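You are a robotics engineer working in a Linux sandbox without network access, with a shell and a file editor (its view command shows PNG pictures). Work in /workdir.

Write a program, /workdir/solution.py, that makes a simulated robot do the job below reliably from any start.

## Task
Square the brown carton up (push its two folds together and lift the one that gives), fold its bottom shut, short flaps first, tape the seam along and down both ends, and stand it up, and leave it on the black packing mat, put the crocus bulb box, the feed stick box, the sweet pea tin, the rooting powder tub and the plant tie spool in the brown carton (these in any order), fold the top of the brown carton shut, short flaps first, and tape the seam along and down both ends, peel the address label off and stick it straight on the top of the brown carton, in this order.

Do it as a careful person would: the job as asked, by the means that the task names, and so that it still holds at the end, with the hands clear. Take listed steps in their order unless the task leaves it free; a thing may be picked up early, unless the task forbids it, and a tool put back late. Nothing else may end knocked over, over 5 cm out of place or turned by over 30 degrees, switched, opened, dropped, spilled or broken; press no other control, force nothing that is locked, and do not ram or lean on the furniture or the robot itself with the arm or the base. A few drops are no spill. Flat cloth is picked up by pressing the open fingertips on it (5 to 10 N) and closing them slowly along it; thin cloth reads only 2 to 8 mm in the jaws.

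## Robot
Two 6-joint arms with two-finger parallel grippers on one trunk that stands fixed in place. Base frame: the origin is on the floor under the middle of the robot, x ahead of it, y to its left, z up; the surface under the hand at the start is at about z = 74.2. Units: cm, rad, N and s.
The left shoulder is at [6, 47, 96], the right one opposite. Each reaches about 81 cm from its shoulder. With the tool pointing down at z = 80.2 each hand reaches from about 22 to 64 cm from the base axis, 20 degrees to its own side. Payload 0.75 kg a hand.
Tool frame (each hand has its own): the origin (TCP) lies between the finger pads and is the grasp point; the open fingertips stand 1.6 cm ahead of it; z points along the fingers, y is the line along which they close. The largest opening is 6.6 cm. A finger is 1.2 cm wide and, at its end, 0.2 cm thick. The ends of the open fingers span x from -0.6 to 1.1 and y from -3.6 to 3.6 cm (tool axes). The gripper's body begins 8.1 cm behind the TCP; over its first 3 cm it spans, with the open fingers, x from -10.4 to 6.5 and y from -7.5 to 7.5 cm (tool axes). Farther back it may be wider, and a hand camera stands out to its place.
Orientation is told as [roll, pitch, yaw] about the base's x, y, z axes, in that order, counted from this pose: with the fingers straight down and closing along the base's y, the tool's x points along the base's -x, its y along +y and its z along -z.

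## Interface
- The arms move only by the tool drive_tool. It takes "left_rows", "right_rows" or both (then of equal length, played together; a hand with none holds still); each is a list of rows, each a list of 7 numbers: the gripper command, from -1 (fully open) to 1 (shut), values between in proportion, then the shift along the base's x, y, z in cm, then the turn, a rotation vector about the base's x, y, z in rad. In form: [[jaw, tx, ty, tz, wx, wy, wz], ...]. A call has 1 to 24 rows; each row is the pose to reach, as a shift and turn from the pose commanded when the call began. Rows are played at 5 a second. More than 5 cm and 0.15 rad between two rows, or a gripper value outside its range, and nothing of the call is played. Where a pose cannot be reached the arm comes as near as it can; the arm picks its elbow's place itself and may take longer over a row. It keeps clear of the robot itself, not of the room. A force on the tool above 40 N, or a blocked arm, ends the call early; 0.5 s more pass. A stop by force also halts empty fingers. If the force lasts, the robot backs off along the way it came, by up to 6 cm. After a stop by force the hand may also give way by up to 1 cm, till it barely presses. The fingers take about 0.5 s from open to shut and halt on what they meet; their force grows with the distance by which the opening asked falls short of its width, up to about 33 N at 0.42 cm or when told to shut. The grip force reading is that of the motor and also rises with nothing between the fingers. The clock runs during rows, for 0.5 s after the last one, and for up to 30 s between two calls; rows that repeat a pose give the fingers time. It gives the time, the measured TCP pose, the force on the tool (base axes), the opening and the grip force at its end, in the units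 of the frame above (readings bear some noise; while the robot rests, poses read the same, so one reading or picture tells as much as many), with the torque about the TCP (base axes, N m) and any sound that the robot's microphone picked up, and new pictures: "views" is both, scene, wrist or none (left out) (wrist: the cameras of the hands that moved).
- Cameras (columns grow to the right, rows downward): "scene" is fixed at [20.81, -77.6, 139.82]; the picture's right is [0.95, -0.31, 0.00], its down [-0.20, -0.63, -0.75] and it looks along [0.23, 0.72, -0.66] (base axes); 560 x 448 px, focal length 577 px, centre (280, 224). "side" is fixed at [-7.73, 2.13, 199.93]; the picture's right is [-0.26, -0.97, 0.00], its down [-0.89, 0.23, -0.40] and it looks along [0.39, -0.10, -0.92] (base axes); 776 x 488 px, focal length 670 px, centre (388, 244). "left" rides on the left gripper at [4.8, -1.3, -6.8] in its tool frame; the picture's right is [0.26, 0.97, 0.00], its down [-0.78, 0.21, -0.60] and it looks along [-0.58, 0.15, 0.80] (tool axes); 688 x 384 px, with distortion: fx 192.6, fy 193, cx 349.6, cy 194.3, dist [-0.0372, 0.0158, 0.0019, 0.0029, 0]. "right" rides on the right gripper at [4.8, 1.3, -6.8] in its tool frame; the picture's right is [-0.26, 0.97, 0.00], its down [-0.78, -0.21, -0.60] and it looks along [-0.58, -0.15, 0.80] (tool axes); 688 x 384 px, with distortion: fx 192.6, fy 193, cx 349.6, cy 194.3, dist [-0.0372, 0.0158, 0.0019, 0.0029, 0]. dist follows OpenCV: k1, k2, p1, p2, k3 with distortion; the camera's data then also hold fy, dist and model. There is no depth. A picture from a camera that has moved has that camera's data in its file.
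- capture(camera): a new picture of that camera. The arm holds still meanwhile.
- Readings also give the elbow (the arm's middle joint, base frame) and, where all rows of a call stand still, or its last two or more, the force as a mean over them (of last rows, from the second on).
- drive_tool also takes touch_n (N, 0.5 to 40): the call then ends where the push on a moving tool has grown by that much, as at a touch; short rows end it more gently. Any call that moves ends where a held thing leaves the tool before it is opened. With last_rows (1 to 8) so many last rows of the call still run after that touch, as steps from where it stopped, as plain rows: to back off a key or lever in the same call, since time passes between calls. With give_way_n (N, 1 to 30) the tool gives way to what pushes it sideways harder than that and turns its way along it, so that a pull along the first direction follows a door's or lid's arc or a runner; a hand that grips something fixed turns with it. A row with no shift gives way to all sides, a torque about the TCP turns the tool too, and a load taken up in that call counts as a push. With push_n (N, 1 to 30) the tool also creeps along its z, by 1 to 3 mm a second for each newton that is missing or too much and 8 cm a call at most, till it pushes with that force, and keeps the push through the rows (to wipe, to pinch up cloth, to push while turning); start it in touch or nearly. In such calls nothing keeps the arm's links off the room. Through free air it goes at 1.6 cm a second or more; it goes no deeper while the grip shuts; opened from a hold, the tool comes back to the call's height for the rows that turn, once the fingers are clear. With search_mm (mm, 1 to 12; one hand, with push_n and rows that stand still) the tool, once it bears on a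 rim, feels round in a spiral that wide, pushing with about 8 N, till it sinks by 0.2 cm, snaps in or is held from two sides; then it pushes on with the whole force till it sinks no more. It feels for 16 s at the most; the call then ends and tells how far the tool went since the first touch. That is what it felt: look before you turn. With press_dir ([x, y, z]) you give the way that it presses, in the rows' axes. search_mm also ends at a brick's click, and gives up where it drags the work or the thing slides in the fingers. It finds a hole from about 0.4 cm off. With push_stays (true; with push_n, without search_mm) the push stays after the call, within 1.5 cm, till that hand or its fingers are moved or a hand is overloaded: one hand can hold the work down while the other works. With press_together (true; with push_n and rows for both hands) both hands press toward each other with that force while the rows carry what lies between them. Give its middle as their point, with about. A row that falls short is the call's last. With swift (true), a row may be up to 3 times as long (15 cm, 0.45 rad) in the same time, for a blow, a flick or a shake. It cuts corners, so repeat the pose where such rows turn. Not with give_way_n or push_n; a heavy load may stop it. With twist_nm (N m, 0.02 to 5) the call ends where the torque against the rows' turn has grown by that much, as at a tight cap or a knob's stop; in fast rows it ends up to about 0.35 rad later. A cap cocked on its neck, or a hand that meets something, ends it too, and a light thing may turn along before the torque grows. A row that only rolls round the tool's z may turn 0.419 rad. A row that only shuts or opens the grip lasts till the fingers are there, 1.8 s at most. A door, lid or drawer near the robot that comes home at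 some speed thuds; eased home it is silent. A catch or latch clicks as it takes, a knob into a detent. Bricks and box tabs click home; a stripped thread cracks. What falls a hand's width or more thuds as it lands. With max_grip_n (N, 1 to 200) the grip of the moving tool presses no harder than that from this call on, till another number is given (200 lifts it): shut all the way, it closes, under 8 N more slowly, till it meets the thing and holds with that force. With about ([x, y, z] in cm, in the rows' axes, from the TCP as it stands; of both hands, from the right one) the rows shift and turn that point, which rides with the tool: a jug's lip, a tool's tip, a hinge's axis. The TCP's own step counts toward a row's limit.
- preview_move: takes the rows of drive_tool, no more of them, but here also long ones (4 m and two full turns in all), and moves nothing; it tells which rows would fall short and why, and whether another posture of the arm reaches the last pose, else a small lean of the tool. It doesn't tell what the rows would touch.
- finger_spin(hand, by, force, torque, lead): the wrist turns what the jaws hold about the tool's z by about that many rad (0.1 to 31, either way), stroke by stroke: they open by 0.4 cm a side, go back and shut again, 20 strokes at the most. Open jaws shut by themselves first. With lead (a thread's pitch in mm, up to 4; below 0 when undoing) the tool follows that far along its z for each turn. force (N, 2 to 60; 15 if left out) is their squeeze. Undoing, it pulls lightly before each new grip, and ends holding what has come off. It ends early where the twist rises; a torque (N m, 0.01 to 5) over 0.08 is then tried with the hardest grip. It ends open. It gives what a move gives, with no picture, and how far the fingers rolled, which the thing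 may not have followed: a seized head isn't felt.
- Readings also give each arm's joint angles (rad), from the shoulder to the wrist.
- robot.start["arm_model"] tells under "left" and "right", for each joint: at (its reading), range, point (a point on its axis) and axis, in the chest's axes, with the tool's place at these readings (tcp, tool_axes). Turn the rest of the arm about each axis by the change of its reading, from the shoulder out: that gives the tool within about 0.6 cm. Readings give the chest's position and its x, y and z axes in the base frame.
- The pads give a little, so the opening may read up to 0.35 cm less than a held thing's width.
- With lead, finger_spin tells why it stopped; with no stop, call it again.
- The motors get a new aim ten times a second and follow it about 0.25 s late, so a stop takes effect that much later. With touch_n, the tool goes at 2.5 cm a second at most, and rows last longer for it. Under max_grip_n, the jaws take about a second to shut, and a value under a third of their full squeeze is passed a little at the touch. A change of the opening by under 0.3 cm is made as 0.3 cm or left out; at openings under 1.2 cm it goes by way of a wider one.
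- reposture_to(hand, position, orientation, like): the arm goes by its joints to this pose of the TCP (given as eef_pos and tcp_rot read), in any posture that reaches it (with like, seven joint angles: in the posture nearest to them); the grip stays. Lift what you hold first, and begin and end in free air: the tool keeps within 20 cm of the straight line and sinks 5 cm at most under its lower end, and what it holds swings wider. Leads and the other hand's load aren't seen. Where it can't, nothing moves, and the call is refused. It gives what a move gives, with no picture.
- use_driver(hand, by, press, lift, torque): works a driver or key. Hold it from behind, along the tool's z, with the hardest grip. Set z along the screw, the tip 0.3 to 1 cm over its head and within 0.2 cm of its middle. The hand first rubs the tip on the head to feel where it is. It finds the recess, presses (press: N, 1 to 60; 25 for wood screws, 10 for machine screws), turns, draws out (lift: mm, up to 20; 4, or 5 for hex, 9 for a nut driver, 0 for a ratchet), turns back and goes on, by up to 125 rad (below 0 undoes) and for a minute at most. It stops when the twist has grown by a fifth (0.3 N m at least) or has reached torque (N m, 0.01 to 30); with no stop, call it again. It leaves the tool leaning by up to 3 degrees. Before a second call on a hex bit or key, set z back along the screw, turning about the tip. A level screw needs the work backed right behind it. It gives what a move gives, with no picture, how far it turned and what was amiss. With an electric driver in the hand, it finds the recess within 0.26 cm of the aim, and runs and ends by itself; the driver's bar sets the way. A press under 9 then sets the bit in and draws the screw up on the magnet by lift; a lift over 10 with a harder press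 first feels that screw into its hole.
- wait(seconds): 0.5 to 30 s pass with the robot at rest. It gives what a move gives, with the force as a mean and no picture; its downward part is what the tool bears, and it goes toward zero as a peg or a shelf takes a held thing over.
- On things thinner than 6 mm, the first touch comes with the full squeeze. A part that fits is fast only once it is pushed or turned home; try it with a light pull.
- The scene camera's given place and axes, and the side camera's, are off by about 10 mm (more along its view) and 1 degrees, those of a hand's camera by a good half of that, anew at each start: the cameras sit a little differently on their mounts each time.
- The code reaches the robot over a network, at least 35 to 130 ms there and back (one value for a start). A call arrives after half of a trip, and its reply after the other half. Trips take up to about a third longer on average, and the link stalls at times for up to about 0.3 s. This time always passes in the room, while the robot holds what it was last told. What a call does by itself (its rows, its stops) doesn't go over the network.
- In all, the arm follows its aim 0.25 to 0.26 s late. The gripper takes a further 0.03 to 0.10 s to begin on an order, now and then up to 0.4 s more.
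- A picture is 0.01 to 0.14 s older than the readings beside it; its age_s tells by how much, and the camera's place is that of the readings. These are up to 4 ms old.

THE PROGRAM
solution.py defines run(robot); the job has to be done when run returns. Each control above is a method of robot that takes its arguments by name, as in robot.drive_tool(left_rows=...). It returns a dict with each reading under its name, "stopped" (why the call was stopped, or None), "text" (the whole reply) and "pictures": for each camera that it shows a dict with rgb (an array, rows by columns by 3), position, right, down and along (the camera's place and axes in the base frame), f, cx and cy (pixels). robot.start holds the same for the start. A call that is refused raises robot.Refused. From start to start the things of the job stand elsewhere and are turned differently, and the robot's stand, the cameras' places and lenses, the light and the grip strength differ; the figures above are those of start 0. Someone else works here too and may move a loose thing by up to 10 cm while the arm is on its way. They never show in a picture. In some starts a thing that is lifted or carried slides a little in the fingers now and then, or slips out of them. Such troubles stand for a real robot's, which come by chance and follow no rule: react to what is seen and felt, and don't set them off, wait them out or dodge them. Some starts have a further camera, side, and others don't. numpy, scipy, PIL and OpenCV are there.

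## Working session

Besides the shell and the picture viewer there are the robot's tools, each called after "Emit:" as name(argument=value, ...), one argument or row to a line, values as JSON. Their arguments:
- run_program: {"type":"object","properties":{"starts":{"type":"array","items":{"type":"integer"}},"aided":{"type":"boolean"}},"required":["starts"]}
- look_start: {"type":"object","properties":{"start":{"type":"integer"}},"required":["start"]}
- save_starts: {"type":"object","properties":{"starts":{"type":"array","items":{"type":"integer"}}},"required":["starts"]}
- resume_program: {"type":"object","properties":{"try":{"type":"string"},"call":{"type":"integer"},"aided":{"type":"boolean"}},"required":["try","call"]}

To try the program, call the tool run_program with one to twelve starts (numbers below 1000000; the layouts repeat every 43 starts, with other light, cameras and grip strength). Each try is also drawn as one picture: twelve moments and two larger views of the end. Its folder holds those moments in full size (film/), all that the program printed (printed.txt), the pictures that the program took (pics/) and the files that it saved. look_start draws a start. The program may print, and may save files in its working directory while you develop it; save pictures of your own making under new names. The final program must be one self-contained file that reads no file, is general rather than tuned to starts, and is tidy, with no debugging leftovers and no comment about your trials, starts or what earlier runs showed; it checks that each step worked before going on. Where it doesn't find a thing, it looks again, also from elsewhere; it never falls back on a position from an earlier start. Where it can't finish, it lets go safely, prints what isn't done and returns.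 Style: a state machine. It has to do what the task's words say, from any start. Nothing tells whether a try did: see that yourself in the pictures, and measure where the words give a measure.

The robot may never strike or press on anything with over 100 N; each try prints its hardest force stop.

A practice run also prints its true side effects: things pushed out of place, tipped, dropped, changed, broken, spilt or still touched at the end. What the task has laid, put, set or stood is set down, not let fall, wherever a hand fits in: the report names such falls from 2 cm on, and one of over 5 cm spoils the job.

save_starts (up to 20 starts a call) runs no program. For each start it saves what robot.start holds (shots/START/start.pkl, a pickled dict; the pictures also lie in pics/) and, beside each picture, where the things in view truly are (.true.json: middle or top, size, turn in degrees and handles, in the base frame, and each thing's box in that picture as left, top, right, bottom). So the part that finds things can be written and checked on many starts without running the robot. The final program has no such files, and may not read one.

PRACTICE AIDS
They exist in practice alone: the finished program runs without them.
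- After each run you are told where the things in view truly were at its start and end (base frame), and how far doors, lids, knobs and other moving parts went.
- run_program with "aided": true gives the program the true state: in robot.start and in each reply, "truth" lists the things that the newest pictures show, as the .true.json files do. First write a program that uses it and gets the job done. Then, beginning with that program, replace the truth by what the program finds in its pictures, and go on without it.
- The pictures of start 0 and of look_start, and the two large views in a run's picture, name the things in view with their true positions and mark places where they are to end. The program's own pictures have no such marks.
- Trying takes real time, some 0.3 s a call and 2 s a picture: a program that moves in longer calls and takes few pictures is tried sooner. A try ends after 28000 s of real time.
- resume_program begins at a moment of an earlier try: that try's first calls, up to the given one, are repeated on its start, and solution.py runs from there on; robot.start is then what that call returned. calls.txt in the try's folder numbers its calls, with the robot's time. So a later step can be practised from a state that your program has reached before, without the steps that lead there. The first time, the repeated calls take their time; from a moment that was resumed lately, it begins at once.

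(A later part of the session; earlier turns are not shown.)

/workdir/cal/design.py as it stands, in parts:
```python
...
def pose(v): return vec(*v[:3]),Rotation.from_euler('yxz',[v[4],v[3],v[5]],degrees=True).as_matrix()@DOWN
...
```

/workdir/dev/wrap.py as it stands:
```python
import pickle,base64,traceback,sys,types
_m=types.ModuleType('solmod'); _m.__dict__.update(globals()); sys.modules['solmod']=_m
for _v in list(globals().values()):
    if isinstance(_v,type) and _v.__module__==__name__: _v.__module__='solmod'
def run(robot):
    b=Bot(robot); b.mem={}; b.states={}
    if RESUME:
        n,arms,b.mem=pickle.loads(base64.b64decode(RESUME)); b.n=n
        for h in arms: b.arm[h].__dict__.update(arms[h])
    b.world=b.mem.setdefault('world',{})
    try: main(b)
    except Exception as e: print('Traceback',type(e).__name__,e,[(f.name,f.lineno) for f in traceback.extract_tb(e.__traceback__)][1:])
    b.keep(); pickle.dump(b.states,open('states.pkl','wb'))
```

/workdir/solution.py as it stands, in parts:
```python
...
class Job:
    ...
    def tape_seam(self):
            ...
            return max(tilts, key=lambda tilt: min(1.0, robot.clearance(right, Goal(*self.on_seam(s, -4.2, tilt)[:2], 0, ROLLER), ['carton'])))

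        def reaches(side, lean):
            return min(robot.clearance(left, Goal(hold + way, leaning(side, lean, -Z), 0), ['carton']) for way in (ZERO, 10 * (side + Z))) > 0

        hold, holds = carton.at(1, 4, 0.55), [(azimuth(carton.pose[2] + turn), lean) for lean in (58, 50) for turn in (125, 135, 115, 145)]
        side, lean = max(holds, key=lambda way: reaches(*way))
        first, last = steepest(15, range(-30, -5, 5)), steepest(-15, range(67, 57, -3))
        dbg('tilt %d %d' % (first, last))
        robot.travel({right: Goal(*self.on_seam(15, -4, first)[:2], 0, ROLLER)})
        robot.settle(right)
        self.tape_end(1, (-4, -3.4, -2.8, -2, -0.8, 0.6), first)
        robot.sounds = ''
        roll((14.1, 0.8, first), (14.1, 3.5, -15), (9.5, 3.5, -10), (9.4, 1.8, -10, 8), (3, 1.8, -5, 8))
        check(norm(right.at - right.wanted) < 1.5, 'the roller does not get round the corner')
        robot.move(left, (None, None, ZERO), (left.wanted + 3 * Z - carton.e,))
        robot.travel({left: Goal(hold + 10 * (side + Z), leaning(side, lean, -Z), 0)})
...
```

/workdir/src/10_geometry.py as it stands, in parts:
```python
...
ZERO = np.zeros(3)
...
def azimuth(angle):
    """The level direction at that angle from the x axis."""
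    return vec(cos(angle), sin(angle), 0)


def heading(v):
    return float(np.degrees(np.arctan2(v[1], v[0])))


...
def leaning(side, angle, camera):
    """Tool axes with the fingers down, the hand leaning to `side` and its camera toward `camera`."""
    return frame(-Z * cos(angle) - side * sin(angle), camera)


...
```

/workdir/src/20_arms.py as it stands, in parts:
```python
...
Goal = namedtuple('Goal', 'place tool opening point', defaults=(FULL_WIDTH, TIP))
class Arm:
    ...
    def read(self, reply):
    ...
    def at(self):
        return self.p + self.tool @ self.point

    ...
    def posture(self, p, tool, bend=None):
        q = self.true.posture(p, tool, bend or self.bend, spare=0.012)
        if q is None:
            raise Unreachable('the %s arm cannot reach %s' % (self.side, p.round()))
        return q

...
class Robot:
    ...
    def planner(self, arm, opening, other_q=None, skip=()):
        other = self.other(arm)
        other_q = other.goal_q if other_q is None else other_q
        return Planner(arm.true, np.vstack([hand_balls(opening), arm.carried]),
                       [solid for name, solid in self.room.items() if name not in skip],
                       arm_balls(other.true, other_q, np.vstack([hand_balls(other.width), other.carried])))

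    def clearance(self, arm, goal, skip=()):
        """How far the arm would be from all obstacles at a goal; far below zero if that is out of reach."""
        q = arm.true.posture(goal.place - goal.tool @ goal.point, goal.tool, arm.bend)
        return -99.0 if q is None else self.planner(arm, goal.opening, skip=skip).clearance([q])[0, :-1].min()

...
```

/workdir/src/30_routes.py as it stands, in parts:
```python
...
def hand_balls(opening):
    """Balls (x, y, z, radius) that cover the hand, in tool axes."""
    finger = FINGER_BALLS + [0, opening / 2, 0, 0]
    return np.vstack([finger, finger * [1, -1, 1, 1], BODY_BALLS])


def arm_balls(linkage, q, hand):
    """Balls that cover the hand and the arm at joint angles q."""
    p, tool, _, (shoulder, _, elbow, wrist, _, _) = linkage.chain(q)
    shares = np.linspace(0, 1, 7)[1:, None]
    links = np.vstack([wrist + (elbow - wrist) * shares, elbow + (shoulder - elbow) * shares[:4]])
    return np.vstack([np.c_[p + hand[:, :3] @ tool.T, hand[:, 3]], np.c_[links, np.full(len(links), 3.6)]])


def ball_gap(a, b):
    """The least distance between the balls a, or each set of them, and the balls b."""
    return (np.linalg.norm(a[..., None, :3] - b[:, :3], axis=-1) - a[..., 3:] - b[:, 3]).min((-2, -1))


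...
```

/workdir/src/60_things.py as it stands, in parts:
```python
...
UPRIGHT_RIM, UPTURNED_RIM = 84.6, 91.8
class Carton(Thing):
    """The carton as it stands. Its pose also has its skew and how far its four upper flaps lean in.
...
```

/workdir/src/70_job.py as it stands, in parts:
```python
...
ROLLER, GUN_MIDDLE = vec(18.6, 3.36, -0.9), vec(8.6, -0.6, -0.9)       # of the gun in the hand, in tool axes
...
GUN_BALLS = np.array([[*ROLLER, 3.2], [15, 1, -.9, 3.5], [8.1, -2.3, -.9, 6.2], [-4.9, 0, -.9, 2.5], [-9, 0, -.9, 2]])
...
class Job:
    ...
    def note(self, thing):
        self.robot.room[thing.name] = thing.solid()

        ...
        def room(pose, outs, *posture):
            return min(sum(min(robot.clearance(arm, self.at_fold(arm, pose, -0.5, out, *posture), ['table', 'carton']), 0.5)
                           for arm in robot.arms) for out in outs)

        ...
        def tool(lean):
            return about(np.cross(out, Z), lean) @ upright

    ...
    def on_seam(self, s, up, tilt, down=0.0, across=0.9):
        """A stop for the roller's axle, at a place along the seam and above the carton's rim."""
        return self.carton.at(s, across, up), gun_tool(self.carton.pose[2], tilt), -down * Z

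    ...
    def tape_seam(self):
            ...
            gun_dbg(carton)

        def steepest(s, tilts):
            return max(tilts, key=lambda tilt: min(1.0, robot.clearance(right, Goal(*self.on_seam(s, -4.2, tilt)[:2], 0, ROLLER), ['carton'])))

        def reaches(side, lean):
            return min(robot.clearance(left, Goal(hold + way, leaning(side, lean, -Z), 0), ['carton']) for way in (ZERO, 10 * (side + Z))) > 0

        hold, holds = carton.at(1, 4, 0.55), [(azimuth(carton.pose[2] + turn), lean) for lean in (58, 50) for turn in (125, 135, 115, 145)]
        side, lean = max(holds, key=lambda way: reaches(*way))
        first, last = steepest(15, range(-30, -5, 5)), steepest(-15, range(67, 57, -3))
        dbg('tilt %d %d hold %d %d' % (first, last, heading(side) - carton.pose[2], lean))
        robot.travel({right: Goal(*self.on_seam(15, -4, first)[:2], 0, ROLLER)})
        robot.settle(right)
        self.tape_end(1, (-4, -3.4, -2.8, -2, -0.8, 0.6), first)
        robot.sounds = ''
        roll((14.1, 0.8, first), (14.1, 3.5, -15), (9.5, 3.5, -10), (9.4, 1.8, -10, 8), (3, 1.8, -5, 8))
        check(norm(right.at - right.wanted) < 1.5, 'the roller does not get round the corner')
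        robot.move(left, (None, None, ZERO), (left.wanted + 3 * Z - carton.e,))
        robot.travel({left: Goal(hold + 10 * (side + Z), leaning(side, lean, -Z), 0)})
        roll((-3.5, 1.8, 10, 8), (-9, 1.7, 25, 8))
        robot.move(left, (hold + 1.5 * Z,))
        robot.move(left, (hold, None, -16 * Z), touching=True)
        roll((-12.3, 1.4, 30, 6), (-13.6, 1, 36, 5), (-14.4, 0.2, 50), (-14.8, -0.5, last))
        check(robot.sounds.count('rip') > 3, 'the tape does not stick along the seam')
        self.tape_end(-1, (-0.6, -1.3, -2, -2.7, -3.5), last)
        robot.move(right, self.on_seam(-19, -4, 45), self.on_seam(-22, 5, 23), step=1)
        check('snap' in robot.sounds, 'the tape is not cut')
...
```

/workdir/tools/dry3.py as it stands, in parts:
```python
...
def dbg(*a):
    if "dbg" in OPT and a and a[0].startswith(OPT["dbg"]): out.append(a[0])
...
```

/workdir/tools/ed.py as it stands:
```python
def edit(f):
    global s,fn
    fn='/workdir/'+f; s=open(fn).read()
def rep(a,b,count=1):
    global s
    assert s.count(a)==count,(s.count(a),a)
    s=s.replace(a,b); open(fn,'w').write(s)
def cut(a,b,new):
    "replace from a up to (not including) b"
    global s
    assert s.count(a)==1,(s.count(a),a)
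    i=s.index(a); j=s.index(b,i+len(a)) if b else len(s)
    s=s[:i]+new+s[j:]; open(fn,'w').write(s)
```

```bash
cd /workdir && cat dry && cat tools/dry3.py && cat dev2/wrap.py && cat mk
```

```text
#!/bin/bash
cd /workdir; export OMP_NUM_THREADS=1 OPENBLAS_NUM_THREADS=1
python3 tools/dry3.py $(seq 0 19) "$@" > tmp/d1.txt 2>&1 &
python3 tools/dry3.py $(seq 20 24) $(seq 26 39) "$@" > tmp/d2.txt 2>&1; wait
cat tmp/d1.txt tmp/d2.txt | sed 's/ t[0-9]* n[0-9]* p[0-9]*$//' | awk 'NF>1'
# dry run of the job on layouts with perfect arms and no pictures: reach and clearance
import sys
exec(open('/workdir/tools/vw.py').read())
exec(compile(open('/workdir/src/70_job.py').read().replace('if given > 0.3','if True or 0').replace("rips += 'rip' in robot.sounds","rips += 1").replace("carton.pose[:2] += carton.e[:2] *","0 *"),'/workdir/src/70_job.py','exec'))
args=[a for a in sys.argv[1:] if '=' not in a]; OPT=dict(a.split('=') for a in sys.argv[1:] if '=' in a)
for _f in OPT.get('x','').split(): exec(open('/workdir/'+_f).read())
STIFFNESS=STIFFNESS*1e6
for k in SIGN: FRICTION[k]=FRICTION[k]*0; SAG[k]=SAG[k]*0
SOFTNESS=SOFTNESS*0
def dbg(*a):
    if "dbg" in OPT and a and a[0].startswith(OPT["dbg"]): out.append(a[0])
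gun_dbg=good_dbg=lambda *a:0
def check(c,m):
    if not c and ('no hand' in m or 'cannot' in m or 'swing' in m): raise Failed(m)
_pick=Job.pick_up
def pick(s,arm,thing,grip): s.robot.link.handling=thing.name; out.append('%s:%s%s%s'%(arm.side[0],thing.name.split()[-2][:4],list(grip),thing.pose.round())) if 'moves' in OPT and (OPT['moves']=='1' or thing.period and (grip[0]%180 or grip[2])) else 0; _pick(s,arm,thing,grip)
Job.pick_up=pick
class Fake:
    class Refused(Exception): pass
    def __init__(s,st):
        s.start=pickle.load(open('/workdir/shots/%d/start.pkl'%st,'rb')); s.r={k:v for k,v in s.start.items() if k not in('pictures','arm_model')}; s.r['stopped']=None; s.t=0; s.n=0; s.L={h:Linkage(h) for h in SIGN}
        s.q={h:np.delete(s.start[h+'_joint angles'],2) for h in SIGN}; s.pose={h:(vec(*s.start[h+'_eef_pos']),Rotation.from_euler('xyz',s.start[h+'_tcp_rot']).as_matrix()@DOWN) for h in SIGN}; s.low={}; s.pics=0
    def put(s,h,p,R): s.pose[h]=(p,R); s.r[h+'_eef_pos']=p; s.r[h+'_tcp_rot']=Rotation.from_matrix(R@DOWN).as_euler('xyz'); s.r[h+'_joint angles']=np.insert(s.q[h],2,0)
    def drive_tool(s,**kw):
        P=dict(s.pose); n=max(len(kw.get(h+'_rows') or []) for h in SIGN)
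        for k in range(n):
            B={}
            for h in SIGN:
                rows=kw.get(h+'_rows'); arm=getattr(s.job,h)
                if rows:
                    r=np.array(rows[k]); p,R=P[h][0]+r[1:4],rotation(r[4:])@P[h][1]; q=s.L[h].inverse(p,R,s.q[h]); s.mark(h[0]+':jump',2-10*np.abs(q-s.q[h]).max()+4); s.q[h]=q; s.put(h,p,R); s.r[h+'_gripper_width']=3.3*(1-r[0])
                    s.mark(h[0]+':joint',margin(q)*30); s.mark(h[0]+':elbow',(q[2]-0.45)*10); s.mark(h[0]+':wrist',(abs(q[4])-0.1)*10)
                B[h]=arm_balls(arm.true,s.q[h],np.vstack([hand_balls(s.r[h+'_gripper_width']),arm.carried]))
                if rows:
                    for name,so in s.job.robot.room.items():
                        if name==getattr(s,'handling',0) and state in('pack','make_room'): continue
                        b=B[h][8:] if name in('carton','table') or (name=='tape gun' and s.q[h][4]<0) else B[h]
                        if name=='table' and len(arm.carried): b=np.delete(B[h],np.r_[:8,25:25+len(arm.carried)],0)
                        d=so.distance(b[:,:3])-b[:,3]; s.ball='b%d'%(d.argmin()+(len(B[h])-len(b)))
                        s.mark(h[0]+':'+name.split()[0],d.min()+(9 if name=='carton' else 0))
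            s.mark('arms',ball_gap(B['left'],B['right']))
        s.t+=0.2*n+0.6; s.n+=1
        return dict(s.r)
    def mark(s,k,v):
        if v<s.low.get(k,99):
            s.low[k]=v
            if v<0.5:
                f=sys._getframe()
                while f and '70_job' not in f.f_code.co_filename: f=f.f_back
                s.where[k]='%s@%d'%(s.ball,f.f_lineno if f else 0)
    where={}; ball=''
    def reposture_to(s,hand,position,orientation,like):
        s.q[hand]=np.delete(like,2); s.put(hand,np.array(position),Rotation.from_euler('xyz',orientation).as_matrix()@DOWN); s.t+=4; return dict(s.r)
    def wait(s,seconds): s.t+=seconds; return dict(s.r)
def look(s,*names): s.robot.link.pics+=len(names); return []
Eyes.look=look; Eyes.calibrate=lambda s,v:dict(left=999,right=999)
def track(s,views,guess=None,*a,**k):
    if s.pose is None: s.pose=LAY[s.name].copy()
    s.take(s.pose.copy()); return True
Thing.track=Thing.find=track
Robot.feel=lambda s,arms,way,reach:s.play({a:a.line((a.wanted+0.6*way,)) for a in arms})
exec(open('/workdir/tools/drystub.py').read())
GUNS=pickle.load(open('/workdir/cal/guns.pkl','rb'))
for st in [int(a) for a in args] or [s for s in range(40) if s!=25]:
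    LAY=layout(st); LAY['tape gun']=GUNS[st]; link=Fake(st); job=link.job=Job(link); job.eyes.mounts.pop('side'); state='survey'; rng=np.random.default_rng(st+1000*int(OPT.get('rand',0))); [a.correct(np.r_[rng.normal(size=6)*[.015,.007,.005,.05,.03,.04],np.zeros(6)]) for a in job.robot.arms if 'rand' in OPT]; out=[]; t0=time.time()
    try:
        while state not in('done',OPT.get('stop')):
            link.low={}; assert link.n<3000; new=globals()[state](job) if state.startswith('x_') else getattr(job,state)()
            low=['%s %.1f '%kv+link.where.get(kv[0],'') for kv in link.low.items() if kv[1]<float(OPT.get('gap',0.5)) and not (state=='put_label_on' and kv[1]>-2 and kv[0] in('r:feeder','arms','r:label'))]
            if low and state!='survey': out.append('%s[%s]'%(state,', '.join(low)))
            if new=='square_up' and 'goods' in OPT: job.carton=Carton(UPRIGHT_RIM,(*job.spot[:2],-45,0,0,0,SPLAYED,SPLAYED)); job.note(job.carton); job.park(job.left,job.right); new='pack'
            state=OPT['first'] if state=='survey' and 'first' in OPT else new
    except Failed as e:
        import traceback; out.append('FAIL %s %s %s'%(state,e,[f.lineno for f in traceback.extract_tb(e.__traceback__) if 'job' in f.filename or '/7' in f.filename]))
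    if out or args: print(st,*out,'t%.0f n%d p%d'%(link.t,link.n,link.pics) if args else '',flush=True)

# ======== development wrapper
import pickle,base64,traceback,sys,types,zlib,time
np.set_printoptions(suppress=True,linewidth=220,precision=1)
_m=types.ModuleType('solmod'); sys.modules['solmod']=_m
TIMES=[]
class Link:
    def __init__(s,r,n=0):
        s.r=r; s.n=n; s.start=dict(r.start); s.Refused=r.Refused; s.truth=r.start.get('truth') or []; s.clock=r.start['clock']; s.last=r.start; s.known={}
        if not SIDE and 'pictures' in s.start: s.start['pictures']={k:v for k,v in s.start['pictures'].items() if k!='side'}
    def __getattr__(s,name):
        if name.startswith('__'): raise AttributeError(name)
        def f(**kw):
            t0=time.time(); c0=s.clock
            try: rep=getattr(s.r,name)(**kw)
            finally: TIMES.append((s.n+1,name,round(c0,1),round(time.time()-t0,1)))
            s.n+=1; s.clock=rep.get('clock',s.clock)
            if 'left_eef_pos' in rep: s.last=rep
            s.truth=rep.get('truth') or s.truth
            watch(s)
            if rep.get('stopped'): print('  #%d STOP'%s.n,str(rep['stopped'])[:110])
            for k in rep:
                if 'out of reach' in k: print('  #%d REACH'%s.n,k[:5],str(rep[k])[:150])
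            if rep.get('heard'): print('  #%d heard'%s.n,str(rep['heard']).replace('rip, ','r')[:80])
            return rep
        return f
    def __reduce__(s): return (int,())
MOVERS=('centre_flat_carton','press_folds','bend_over','stand_on_top','turn_over','swing_round','slide_over')
def watch(s):
    fs=[f.name for f in traceback.extract_stack()[2:-2]]; fs=[f for f in fs if hasattr(Job,f) or f in ('travel','settle','set_opening')]; fs=[f for f in fs if f!='step']
    held=JOB.in_hand[1].name if 'JOB' in globals() and JOB.in_hand else '?'
    for t in s.truth:
        n=t['name']
        if 'centre' not in t or 'carton ' in n: continue
        p=vec(*t['centre'],t.get('yaw',0),t.get('tilt',0)); q=s.known.get(n)
        if q is None: s.known[n]=p; continue
        d=p-q; d[3]=wrap(d[3])
        if norm(d[:3])>0.9 or abs(d[3])>6 or abs(d[4])>8:
            s.known[n]=p
            inside=hasattr(JOB.carton,'rim') and n!='brown carton' and norm(p[:2]-JOB.carton.pose[:2])<9 and 'set_down' not in fs
            if held in n or inside or (n=='brown carton' and any(f in MOVERS for f in fs) and 'travel' not in fs) or ('label' in n and 'put_label_on' in fs): continue
            print('  #%d MOVED'%s.n,n,'by',d,'in','>'.join(fs[-3:]))
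def T(name):
    for t in LINK.truth:
        if t['name']==name: return t
def carton_truth():
    o=[]
    for t in LINK.truth:
        n=t['name']
        if n=='brown carton': o.append('_%s y%.0f t%.0f'%(vec(*t['centre']),t['yaw'],t['tilt']))
        elif 'now' in t and (not FLAPS or 'wall' in n or FLAPS in n): o.append('%s%d'%(''.join(w[0] for w in n.split()[2:]),t['now']))
    return ' '.join(sorted(o))
def dbg(tag='',*cams):
    for c in cams: LINK.capture(camera=c)
    if QUIET: return
    print('#%d'%LINK.n,tag,*['%s%s F%s w%.1f'%(a.side[0],a.at-a.wanted,np.round(LINK.last[a.side+'_contact_force']).astype(int),a.width) for a in JOB.robot.arms if a.side[0] in ARMS],carton_truth())
def good_dbg(tag,arm,thing,*cams):
    if QUIET>1: return
    for c in cams[:0 if QUIET else 9]: LINK.capture(camera=c)
    t=T(thing.name); c=JOB.carton; s=''
    if t:
        d=vec(*t['centre'])-arm.at; s='rel%s z%.1f yaw%.0f tilt%.0f'%(d,t['centre'][2],t['yaw'],t['tilt'])
        if hasattr(c,'rim'): k=vec(*t['centre'])-c.at(); s+=' sn%s'%vec(k@c.e,k@c.n)
    print('#%d'%LINK.n,tag,arm.side[0],arm.at-arm.wanted,'w%.2f'%arm.width,s)
def gun_dbg(carton,cam='scene'):
    if QUIET: return
    LINK.capture(camera=cam); R=JOB.right; e,n,c=carton.e,carton.n,carton.at(); d=R.at-c; g=T('red tape gun'); tr=''
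    if g:
        v=vec(*g['handles'][0])-g['centre']; th=np.degrees(np.arctan2(-v@e,v[2]))-10.2; p=g['centre']+gun_tool(carton.pose[2],th)@vec(14.15,5.05,0)-c; w=unit(v); side=np.degrees(np.arcsin(w@n)); tr=vec(p@e,p@n-15*(w@n),p[2],th,side,g['yaw'],g['tilt'])
    print('#%d'%LINK.n,vec(d@e,d@n,d[2]),'true',tr,'F',np.round(np.array(LINK.last['right_contact_force'])@carton.axes).astype(int),'w%.2f'%R.width,true_carton(carton))
def true_carton(carton):
    t=T('brown carton')
    if not t: return ''
    e=azimuth(t['yaw']); c=vec(*t['centre'])-7.67*np.cross(Z,e)*(1 if carton.rim<90 else -1); d=c-carton.at()
    return 'carton off %s'%vec(d@carton.e,d@carton.n,wrap(t['yaw']-carton.pose[2],180))
def overlay(views,shapes,name):
    ims=[]
    for v in views:
        im=v.rgb[:,:,::-1].copy(); im[~v.open]=im[~v.open]*0.7+np.array([60,0,0]); pts=[]
        for faces in shapes:
            for P in faces[0]:
                for a,b in zip(P,np.roll(P,1,0)):
                    L=a+(b-a)*np.linspace(0,1,8)[:,None]; L=L[v.homogeneous(L)[:,2]>1]
                    if len(L)>1:
                        uv=v.pixels(L); uv=uv[np.abs(uv).max(1)<3000]; pts.append(uv)
                        if len(uv)>1: cv2.polylines(im,[(uv*16).astype(np.int32)],False,(0,0,255),1,cv2.LINE_AA,4)
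        c=np.median(np.vstack(pts),0) if pts else np.array([300,200]); x=int(np.clip(c[0]-190,0,im.shape[1]-380)); y=int(np.clip(c[1]-170,0,im.shape[0]-340))
        ims.append(im[y:y+340,x:x+380])
    cv2.imwrite(name,np.hstack(ims))
_track=Thing.track
def track(s,views,guess=None,spread=1.0,**k):
    g=vec(*(s.pose if guess is None else guess)); _r=s.refine; Q=[]
    def refine(*a,**kw): Q.append(_r(*a,**kw)); return Q[-1]
    s.refine=refine
    try: ok=_track(s,views,guess,spread,**k)
    finally: del s.refine
    if STATE!='survey':
        p,q=Q[-1]; print('#%d see %s'%(LINK.n,s.name),p,'q%.1f'%q,'moved %.1f'%norm((p-g)[:2]),(true_carton(s) if hasattr(s,'rim') else '')+carton_truth() if s.name=='carton' else T(s.name) and (T(s.name)['centre'],T(s.name).get('yaw'),T(s.name).get('tilt')))
        overlay(views,s.shapes(p[None]),'fit%03d_%s.png'%(LINK.n,s.name.split()[0]))
        if DUMP:
            for v in views: v.colours=None
            pickle.dump((views,s,g,p,LINK.truth),open('fit%03d.pkl'%LINK.n,'wb'))
    return ok
Thing.track=track
_m.__dict__.update(globals())
for _v in list(globals().values()):
    if isinstance(_v,type) and _v.__module__==__name__: _v.__module__='solmod'
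def key_of(rep): return tuple(np.round([rep['clock'],*rep['left_eef_pos'],*rep['right_eef_pos']],1))
def run(robot):
    global LINK,JOB,STATE
    stdout=sys.stdout; sys.stdout=open('log.txt','w',buffering=1)
    states={}; LINK=Link(robot); STATE='survey'; t0=time.time()
    if robot.start['clock']>0.5:
        key=min(RESUME,key=lambda k:sum(abs(a-b)*w for a,b,w in zip(k,key_of(robot.start),[0.1]+[1]*6)))
        assert abs(key[0]-robot.start['clock'])<15,'wrong call'
        LINK.n,STATE,JOB=pickle.loads(zlib.decompress(base64.b64decode(RESUME[key]))); JOB.robot.link=LINK; STATE=FIRST or STATE
    else: JOB=Job(LINK)
    try:
        while True:
            states[LINK.n]=(STATE,key_of(dict(LINK.last,clock=LINK.clock)),base64.b64encode(zlib.compress(pickle.dumps((LINK.n,STATE,JOB)))).decode())
            if STATE=='done' or (STATE==STOP and len(states)>1) or len(states)>COUNT: break
            print('== #%d t%.0f r%.0f'%(LINK.n,LINK.clock,time.time()-t0),STATE)
            STATE=globals()[STATE](JOB) if STATE.startswith('x_') else JOB.step(STATE) if hasattr(JOB,'step') else getattr(JOB,STATE)()
    except Exception as e: print('Traceback',type(e).__name__,e,[(f.name,f.lineno) for f in traceback.extract_tb(e.__traceback__)][1:])
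    print('end #%d t%.0f real %.0f'%(LINK.n,LINK.clock,time.time()-t0)); pickle.dump(states,open('states.pkl','wb')); pickle.dump((t0,time.time(),TIMES),open('times.pkl','wb'))
    sys.stdout.close(); sys.stdout=stdout
    print(time.strftime('%H:%M:%S',time.gmtime(t0)),*[l[:150] for l in open('log.txt') if not l.startswith(('#','==','  #'))],sep=' ',end='')
#!/usr/bin/env python3
# mk [-r RUN[,RUN] STATE[:k]|CALL] [NAME=value ...] [files...]
import sys,pickle,os,py_compile,glob
os.chdir('/workdir'); a=sys.argv[1:]; res={}
if a and a[0]=='-r':
    for run in sorted(r for p in a[1].split(',') for r in glob.glob('runs/%s*'%p)):
        if not os.path.exists(run+'/states.pkl'): continue
        S=pickle.load(open(run+'/states.pkl','rb')); name,_,k=a[2].partition(':')
        hits=[n for n,v in S.items() if v[0]==name or str(n)==name]
        if len(hits)>int(k or 0): n=hits[int(k or 0)]; res[S[n][1]]=S[n][2]; print(run[5:],n,end='; ')
    a=a[3:]
opt=dict(COUNT=999,STOP=None,FIRST=None,SIDE=False,QUIET=False,DUMP=False,ARMS='lr',FLAPS='')
for x in a:
    if '=' in x: k,v=x.split('=',1); opt[k]=int(v) if v.isdigit() else v
src=''.join(open(f).read() for f in sorted(glob.glob('src/*.py'))+[x for x in a if '=' not in x])
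src+='\n'+''.join('%s=%r\n'%kv for kv in opt.items())+'RESUME=%r\n'%res+open('dev2/wrap.py').read()
open('solution.py','w').write(src); py_compile.compile('solution.py',doraise=True)
```

```bash
cd /workdir && cat > tmp/xd.py <<'EOF'
def x_hold(job):
    robot,left=job.robot,job.left
    for rim in (UPTURNED_RIM,UPRIGHT_RIM):
        carton=Carton(rim,(*job.spot[:2],-45,0,90,90,90,90)); job.carton=carton; job.note(carton)
        for g in job.goods: robot.room.pop(g.name,None)
        hold=carton.at(1,4,0.55); s=''
        for lean in (58,50):
            for turn in (115,125,135,145):
                side=azimuth(-45+turn); r=[]
                for way in (ZERO,10*(side+Z)):
                    g=Goal(hold+way,leaning(side,lean,-Z),0)
                    q=left.true.posture(g.place-g.tool@g.point,g.tool,1)
                    if q is None: r.append('X'); continue
                    names=[n for n in robot.room if n!='carton']
                    c=robot.planner(left,0,skip=['carton']).clearance([q])[0,:-1]
                    r.append('%.1f%s'%(c.min(),names[c.argmin()][0]) if c.min()<2 else 'ok')
                s+=' %d/%d:%s'%(turn,lean,','.join(r))
        out.append('\n  %s %s'%(job.spot[:2],s))
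    return 'done'
EOF
python3 tools/dry3.py 0 4 6 10 2 13 30 x=tmp/xd.py first=x_hold
```

```text
0 
  [ 37.5 -14. ]  115/58:ok,-2.7p 125/58:ok,-0.7p 135/58:ok,ok 145/58:ok,ok 115/50:X,-0.9p 125/50:ok,0.7p 135/50:ok,ok 145/50:ok,ok 
  [ 37.5 -14. ]  115/58:ok,-1.7p 125/58:ok,0.2p 135/58:ok,ok 145/58:ok,ok 115/50:ok,-0.9p 125/50:ok,0.7p 135/50:ok,ok 145/50:ok,ok t31 n8 p17
4 
  [ 37.5 -10. ]  115/58:ok,-1.8p 125/58:ok,-0.0p 135/58:ok,ok 145/58:ok,ok 115/50:ok,-0.1p 125/50:ok,1.5p 135/50:ok,ok 145/50:ok,ok 
  [ 37.5 -10. ]  115/58:ok,-1.2p 125/58:ok,0.7p 135/58:ok,ok 145/58:ok,ok 115/50:ok,-0.1p 125/50:ok,1.5p 135/50:ok,ok 145/50:ok,ok t30 n8 p17
6 
  [ 37.5 -14. ]  115/58:ok,-2.7p 125/58:ok,-0.7p 135/58:ok,ok 145/58:ok,ok 115/50:X,-0.9p 125/50:ok,0.7p 135/50:ok,ok 145/50:ok,ok 
  [ 37.5 -14. ]  115/58:ok,-1.7p 125/58:ok,0.2p 135/58:ok,ok 145/58:ok,ok 115/50:ok,-0.9p 125/50:ok,0.7p 135/50:ok,ok 145/50:ok,ok t31 n8 p17
10 
  [ 37.5 -10. ]  115/58:ok,-1.8p 125/58:ok,-0.0p 135/58:ok,ok 145/58:ok,ok 115/50:ok,-0.1p 125/50:ok,1.5p 135/50:ok,ok 145/50:ok,ok 
  [ 37.5 -10. ]  115/58:ok,-1.2p 125/58:ok,0.7p 135/58:ok,ok 145/58:ok,ok 115/50:ok,-0.1p 125/50:ok,1.5p 135/50:ok,ok 145/50:ok,ok t30 n8 p17
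2 
  [ 40. -10.]  115/58:ok,-0.5p 125/58:ok,1.8p 135/58:ok,ok 145/58:ok,ok 115/50:ok,1.2p 125/50:ok,ok 135/50:ok,ok 145/50:ok,ok 
  [ 40. -10.]  115/58:ok,0.3p 125/58:ok,ok 135/58:ok,ok 145/58:ok,ok 115/50:ok,1.2p 125/50:ok,ok 135/50:ok,ok 145/50:ok,ok t30 n8 p17
13 
  [ 40. -10.]  115/58:ok,ok 125/58:ok,ok 135/58:ok,ok 145/58:ok,ok 115/50:ok,ok 125/50:ok,ok 135/50:ok,ok 145/50:ok,ok 
  [ 40. -10.]  115/58:ok,ok 125/58:ok,ok 135/58:ok,ok 145/58:ok,ok 115/50:ok,ok 125/50:ok,ok 135/50:ok,ok 145/50:ok,ok t31 n8 p17
30 
  [ 40. -10.]  115/58:ok,ok 125/58:ok,ok 135/58:ok,ok 145/58:ok,ok 115/50:ok,ok 125/50:ok,ok 135/50:ok,ok 145/50:ok,ok 
  [ 40. -10.]  115/58:ok,ok 125/58:ok,ok 135/58:ok,ok 145/58:ok,ok 115/50:ok,ok 125/50:ok,ok 135/50:ok,ok 145/50:ok,ok t32 n8 p17
```

```bash
cd /workdir && cat > tmp/e.py <<'EOF'
exec(open('tools/ed.py').read()); edit('src/70_job.py')
rep("for way in (ZERO, 10 * (side + Z))) > 0","for way in (ZERO, 10 * side + 6 * Z)) > 0")
rep("for lean in (58, 50) for turn in (125, 135, 115, 145)]","for turn in (125, 115, 135, 145) for lean in (58, 50)]")
rep("Goal(hold + 10 * (side + Z), leaning","Goal(hold + 10 * side + 6 * Z, leaning")
EOF
python3 tmp/e.py; time python3 tools/dry3.py 0 4 2 33 gap=0 dbg=tilt
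```

```text
0 tilt -30 67 hold 125 50 seal[arms -1.6 b21@788] tilt -15 64 hold 125 58 seal[arms -0.2 b13@788] t905 n401 p102
4 square_up[r:tape -0.8 b6@180] tilt -30 67 hold 125 50 seal[arms -1.6 b21@788] tilt -10 64 hold 125 58 seal[r:feeder -1.4 b26@779, arms -0.2 b13@788] t907 n397 p102
2 square_up[r:tape -1.7 b6@180] tilt -30 67 hold 125 58 seal[arms -0.2 b34@788] tilt -20 64 hold 125 58 seal[arms -0.2 b13@788] t959 n435 p105
33 tilt -30 67 hold 125 58 seal[arms -0.2 b21@788] tilt -10 64 hold 125 58 seal[r:feeder -1.4 b26@779, arms -0.2 b13@788] t866 n373 p100/workdir/src/20_arms.py:142: UserWarning: Gimbal lock detected. Setting third angle to zero since it is not possible to uniquely determine all angles.
  reply = getattr(self.link, control)(**arguments)

real	2m34.391s
user	2m34.029s
sys	0m0.098s
```

```bash
cd /workdir && sed -n 779p src/70_job.py; sed -n 788p src/70_job.py; sed -n 180p src/70_job.py; cat > tmp/xd.py <<'EOF'
def x_hold(job):
    robot,left,right=job.robot,job.left,job.right
    for rim in (UPTURNED_RIM,UPRIGHT_RIM):
        carton=Carton(rim,(*job.spot[:2],-45,0,90,90,90,90)); job.carton=carton; job.note(carton)
        for g in job.goods: robot.room.pop(g.name,None)
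        hold=carton.at(1,4,0.55); s=''
        def gap(q,stops):
            lb=arm_balls(left.true,q,hand_balls(0)); g=[]
            for st in stops:
                p,t=job.on_seam(*st)[:2]; qr=right.true.posture(p-t@ROLLER,t,-1)
                g.append(ball_gap(lb,arm_balls(right.true,qr,np.vstack([hand_balls(2.1),GUN_BALLS]))))
            return min(g)
        for lean in (64,58):
            for turn in (115,125):
                side=azimuth(-45+turn); r=[]
                for way,stops in ((ZERO,[(-9,1.7,25),(-12.3,1.4,30),(-13.6,1,36),(-14.4,.2,50),(-14.8,-.5,67),(-11.5,-.6,67),(-11.5,-3.5,67)]),)+tuple((a*side+b*Z,[(3,1.8,-5),(0,1.8,2),(-3.5,1.8,10),(-6,1.8,17),(-9,1.7,25)]) for a,b in((10,6),(6,2),(8,2),(5,5))):
                    g=Goal(hold+way,leaning(side,lean,-Z),0)
                    q=left.true.posture(g.place-g.tool@g.point,g.tool,1)
                    if q is None: r.append('X'); continue
                    names=[n for n in robot.room if n!='carton']
                    c=robot.planner(left,0,skip=['carton']).clearance([q])[0,:-1]
                    r.append('%.1f|%.1f'%(c.min(),gap(q,stops)))
                s+='\n   %d/%d: %s'%(turn,lean,'  '.join(r))
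        out.append('\n  %s %s'%(job.spot[:2],s))
    return 'done'
EOF
python3 tools/dry3.py 0 4 30 x=tmp/xd.py first=x_hold
```

```text
        robot.travel({right: Goal(*self.on_seam(15, -4, first)[:2], 0, ROLLER)})
        robot.move(left, (hold + 1.5 * Z,))
        robot.feel(robot.arms, -Z, 2.4)
0 
  [ 37.5 -14. ] 
   115/64: 6.4|2.2  -3.1|7.3  1.2|5.2  -0.6|6.9  1.1|3.8
   125/64: 7.8|1.0  -1.2|6.6  2.9|4.5  1.3|6.1  2.9|3.3
   115/58: 6.9|1.4  -2.7|7.3  1.5|5.2  0.0|6.9  1.7|3.8
   125/58: 8.0|0.4  -0.7|6.5  3.3|4.2  1.9|5.8  3.5|3.3 
  [ 37.5 -14. ] 
   115/64: 7.7|2.2  -1.3|7.3  2.5|5.2  0.8|6.9  2.7|3.8
   125/64: 9.2|1.0  0.9|6.6  4.5|4.5  3.0|6.1  4.5|3.3
   115/58: 8.3|1.4  -1.1|7.3  3.3|5.2  1.7|6.9  3.1|3.8
   125/58: 9.3|0.4  0.8|6.5  4.9|4.2  3.4|5.8  5.0|3.3 t31 n8 p17
4 
  [ 37.5 -10. ] 
   115/64: 7.1|2.2  -2.3|7.3  2.2|5.2  0.3|6.9  1.9|3.8
   125/64: 8.4|1.0  -0.7|6.6  3.7|4.5  2.0|6.1  3.6|3.3
   115/58: 7.4|1.4  -1.8|7.3  2.2|5.2  0.6|6.9  2.8|3.8
   125/58: 8.8|0.4  -0.0|6.5  4.1|4.2  2.6|5.8  4.3|3.3 
  [ 37.5 -10. ] 
   115/64: 8.6|2.2  -0.8|7.3  3.4|5.2  1.7|6.9  3.5|3.8
   125/64: 9.3|1.0  1.6|6.6  5.3|4.5  3.6|6.1  5.3|3.3
   115/58: 8.8|1.4  -0.3|7.3  3.9|5.2  2.4|6.9  4.0|3.8
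   125/58: 10.1|0.4  1.4|6.5  5.6|4.2  4.2|5.8  5.8|3.3 t30 n8 p17
30 
  [ 40. -10.] 
   115/64: 14.4|2.2  7.1|7.3  11.2|5.2  9.4|6.9  11.6|3.8
   125/64: 15.7|1.0  8.4|6.6  12.4|4.5  10.9|6.1  12.9|3.3
   115/58: 14.4|1.4  8.1|7.3  11.8|5.2  10.0|6.9  12.5|3.8
   125/58: 15.7|0.4  9.4|6.5  13.0|4.2  11.5|5.8  13.8|3.3 
  [ 40. -10.] 
   115/64: 9.3|2.2  8.4|7.3  11.3|5.2  10.9|6.9  12.8|3.8
   125/64: 9.3|1.0  10.1|6.6  11.3|4.5  11.3|6.1  14.1|3.3
   115/58: 10.5|1.4  9.0|7.3  12.5|5.2  11.5|6.9  13.2|3.8
   125/58: 10.5|0.4  10.5|6.5  12.5|4.2  12.5|5.8  14.5|3.3 t32 n8 p17
```

```bash
cd /workdir && cat > tmp/e.py <<'EOF'
exec(open('tools/ed.py').read()); edit('src/70_job.py')
cut("        def reaches(side, lean):","        first, last = steepest","        hold, side = carton.at(1, 4, 0.55), azimuth(carton.pose[2] + 122)\n")
rep("dbg('tilt %d %d hold %d %d' % (first, last, heading(side) - carton.pose[2], lean))","dbg('tilt %d %d' % (first, last))")
rep("Goal(hold + 10 * side + 6 * Z, leaning(side, lean, -Z), 0)","Goal(hold + 7 * side + 2.5 * Z, leaning(side, 58, -Z), 0)")
EOF
python3 tmp/e.py; sed -n 762,792p src/70_job.py; cat > tmp/xd.py <<'EOF'
def x_hold(job):
    robot,left,right=job.robot,job.left,job.right
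    s='mat %s spot %s label %s'%(job.mat.pose[:2],job.spot[:2],job.label.pose.round(1))
    for g in job.goods: robot.room.pop(g.name,None)
    robot.room.pop('tape gun'); right.carried=GUN_BALLS; right.goal_q[4]=-1
    for dx in (0,-1):
        s+='\n   '
        for dy in (-2,0,2,4,6):
            carton=Carton(UPRIGHT_RIM,(job.spot[0]+dx+0.0,job.spot[1]+dy,-45,0,90,90,90,90)); job.carton=carton
            s+='  %d,%d:'%(dx,dy)+'/'.join('%.1f'%robot.clearance(right, Goal(*job.on_seam(15, -4.2, t)[:2], 0, ROLLER), ['carton']) for t in (-30,-20,-10))
    out.append(s)
    return 'done'
EOF
python3 tools/dry3.py 4 33 37 5 12 16 x=tmp/xd.py first=x_hold
```

```text
        """Lay the tape up one end wall, along the seam and down the other wall, and tear it off over the blade."""
        robot, left, right, carton = self.robot, self.left, self.right, self.carton

        def roll(*stops):
            robot.move(right, *[self.on_seam(*stop) for stop in stops], step=1, touching=True)
            gun_dbg(carton)

        def steepest(s, tilts):
            return max(tilts, key=lambda tilt: min(1.0, robot.clearance(right, Goal(*self.on_seam(s, -4.2, tilt)[:2], 0, ROLLER), ['carton'])))

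        hold, side = carton.at(1, 4, 0.55), azimuth(carton.pose[2] + 122)
        first, last = steepest(15, range(-30, -5, 5)), steepest(-15, range(67, 57, -3))
        dbg('tilt %d %d' % (first, last))
        robot.travel({right: Goal(*self.on_seam(15, -4, first)[:2], 0, ROLLER)})
        robot.settle(right)
        self.tape_end(1, (-4, -3.4, -2.8, -2, -0.8, 0.6), first)
        robot.sounds = ''
        roll((14.1, 0.8, first), (14.1, 3.5, -15), (9.5, 3.5, -10), (9.4, 1.8, -10, 8), (3, 1.8, -5, 8))
        check(norm(right.at - right.wanted) < 1.5, 'the roller does not get round the corner')
        robot.move(left, (None, None, ZERO), (left.wanted + 3 * Z - carton.e,))
        robot.travel({left: Goal(hold + 7 * side + 2.5 * Z, leaning(side, 58, -Z), 0)})
        roll((-3.5, 1.8, 10, 8), (-9, 1.7, 25, 8))
        robot.move(left, (hold + 1.5 * Z,))
        robot.move(left, (hold, None, -16 * Z), touching=True)
        roll((-12.3, 1.4, 30, 6), (-13.6, 1, 36, 5), (-14.4, 0.2, 50), (-14.8, -0.5, last))
        check(robot.sounds.count('rip') > 3, 'the tape does not stick along the seam')
        self.tape_end(-1, (-0.6, -1.3, -2, -2.7, -3.5), last)
        robot.move(right, self.on_seam(-19, -4, 45), self.on_seam(-22, 5, 23), step=1)
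        check('snap' in robot.sounds, 'the tape is not cut')

    # ------------------------------------------------------------------------ the label
4 mat [ 38.5 -17. ] spot [ 37.5 -10. ] label [ 57.7 -27.8   4. ]
     0,-2:-2.9/-2.2/-1.6  0,0:-2.9/-2.3/-1.6  0,2:-2.3/-1.7/-1.0  0,4:-1.3/0.0/0.6  0,6:-1.3/0.5/2.1
     -1,-2:-2.2/-1.7/-1.0  -1,0:-2.4/-1.8/-1.1  -1,2:-2.0/-1.3/-0.6  -1,4:-1.3/0.2/0.9  -1,6:-1.3/0.5/2.2 t30 n8 p17
33 mat [38.5 -7. ] spot [ 37.5 -10. ] label [ 58.1 -17.   -6. ]
     0,-2:-1.6/-1.5/-1.2  0,0:-2.9/-2.2/-1.5  0,2:-2.8/-2.1/-1.4  0,4:-2.7/-2.0/-1.3  0,6:-2.6/-1.9/-1.2
     -1,-2:-1.3/-1.1/-0.7  -1,0:-2.3/-1.6/-1.0  -1,2:-2.1/-1.5/-0.8  -1,4:-1.9/-1.3/-0.7  -1,6:-1.7/-1.1/-0.5 t30 n8 p17
37 mat [ 38.5 -12. ] spot [ 37.5 -10. ] label [ 58.3 -24.    0. ]
     0,-2:-2.4/-1.8/-1.1  0,0:-2.4/-1.8/-1.1  0,2:-2.4/-1.8/-1.1  0,4:-2.4/-1.8/-1.1  0,6:-2.1/-1.5/-0.7
     -1,-2:-1.5/-1.0/-0.4  -1,0:-1.5/-1.0/-0.4  -1,2:-1.5/-1.0/-0.4  -1,4:-1.5/-1.0/-0.4  -1,6:-1.3/-0.7/-0.1 t33 n8 p17
5 mat [ 38.5 -12. ] spot [ 37.5 -10. ] label [ 59.4 -24.1  -9. ]
     0,-2:-1.6/-1.0/-0.4  0,0:-1.3/-0.7/-0.1  0,2:-1.3/-0.4/0.2  0,4:-1.3/-0.2/0.4  0,6:-1.3/0.1/0.7
     -1,-2:-1.3/-0.1/0.5  -1,0:-1.3/0.2/0.8  -1,2:-1.3/0.4/1.1  -1,4:-1.3/0.4/1.3  -1,6:-1.3/0.4/1.6 t30 n8 p17
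12 mat [ 43.5 -17. ] spot [ 40. -10.] label [ 63.  -27.5   0. ]
     0,-2:-1.3/0.1/0.7  0,0:-1.3/0.1/0.7  0,2:-1.3/0.2/0.8  0,4:-1.3/0.4/1.6  0,6:-1.3/0.4/2.0
     -1,-2:-1.3/0.4/1.6  -1,0:-1.3/0.4/1.6  -1,2:-1.3/0.4/1.7  -1,4:-1.3/0.4/2.0  -1,6:-1.3/0.4/2.2 t31 n8 p17
16 mat [43.5 -7. ] spot [ 40. -10.] label [ 63.8 -18.9 -11. ]
     0,-2:-0.6/-0.2/0.4  0,0:-0.6/0.1/0.7  0,2:-1.2/0.4/1.0  0,4:-1.3/0.4/1.4  0,6:-1.3/0.4/1.7
     -1,-2:0.4/0.8/1.3  -1,0:-0.5/0.7/1.6  -1,2:-1.2/0.4/1.9  -1,4:-1.3/0.4/2.0  -1,6:-1.3/0.5/2.1 t32 n8 p17
```

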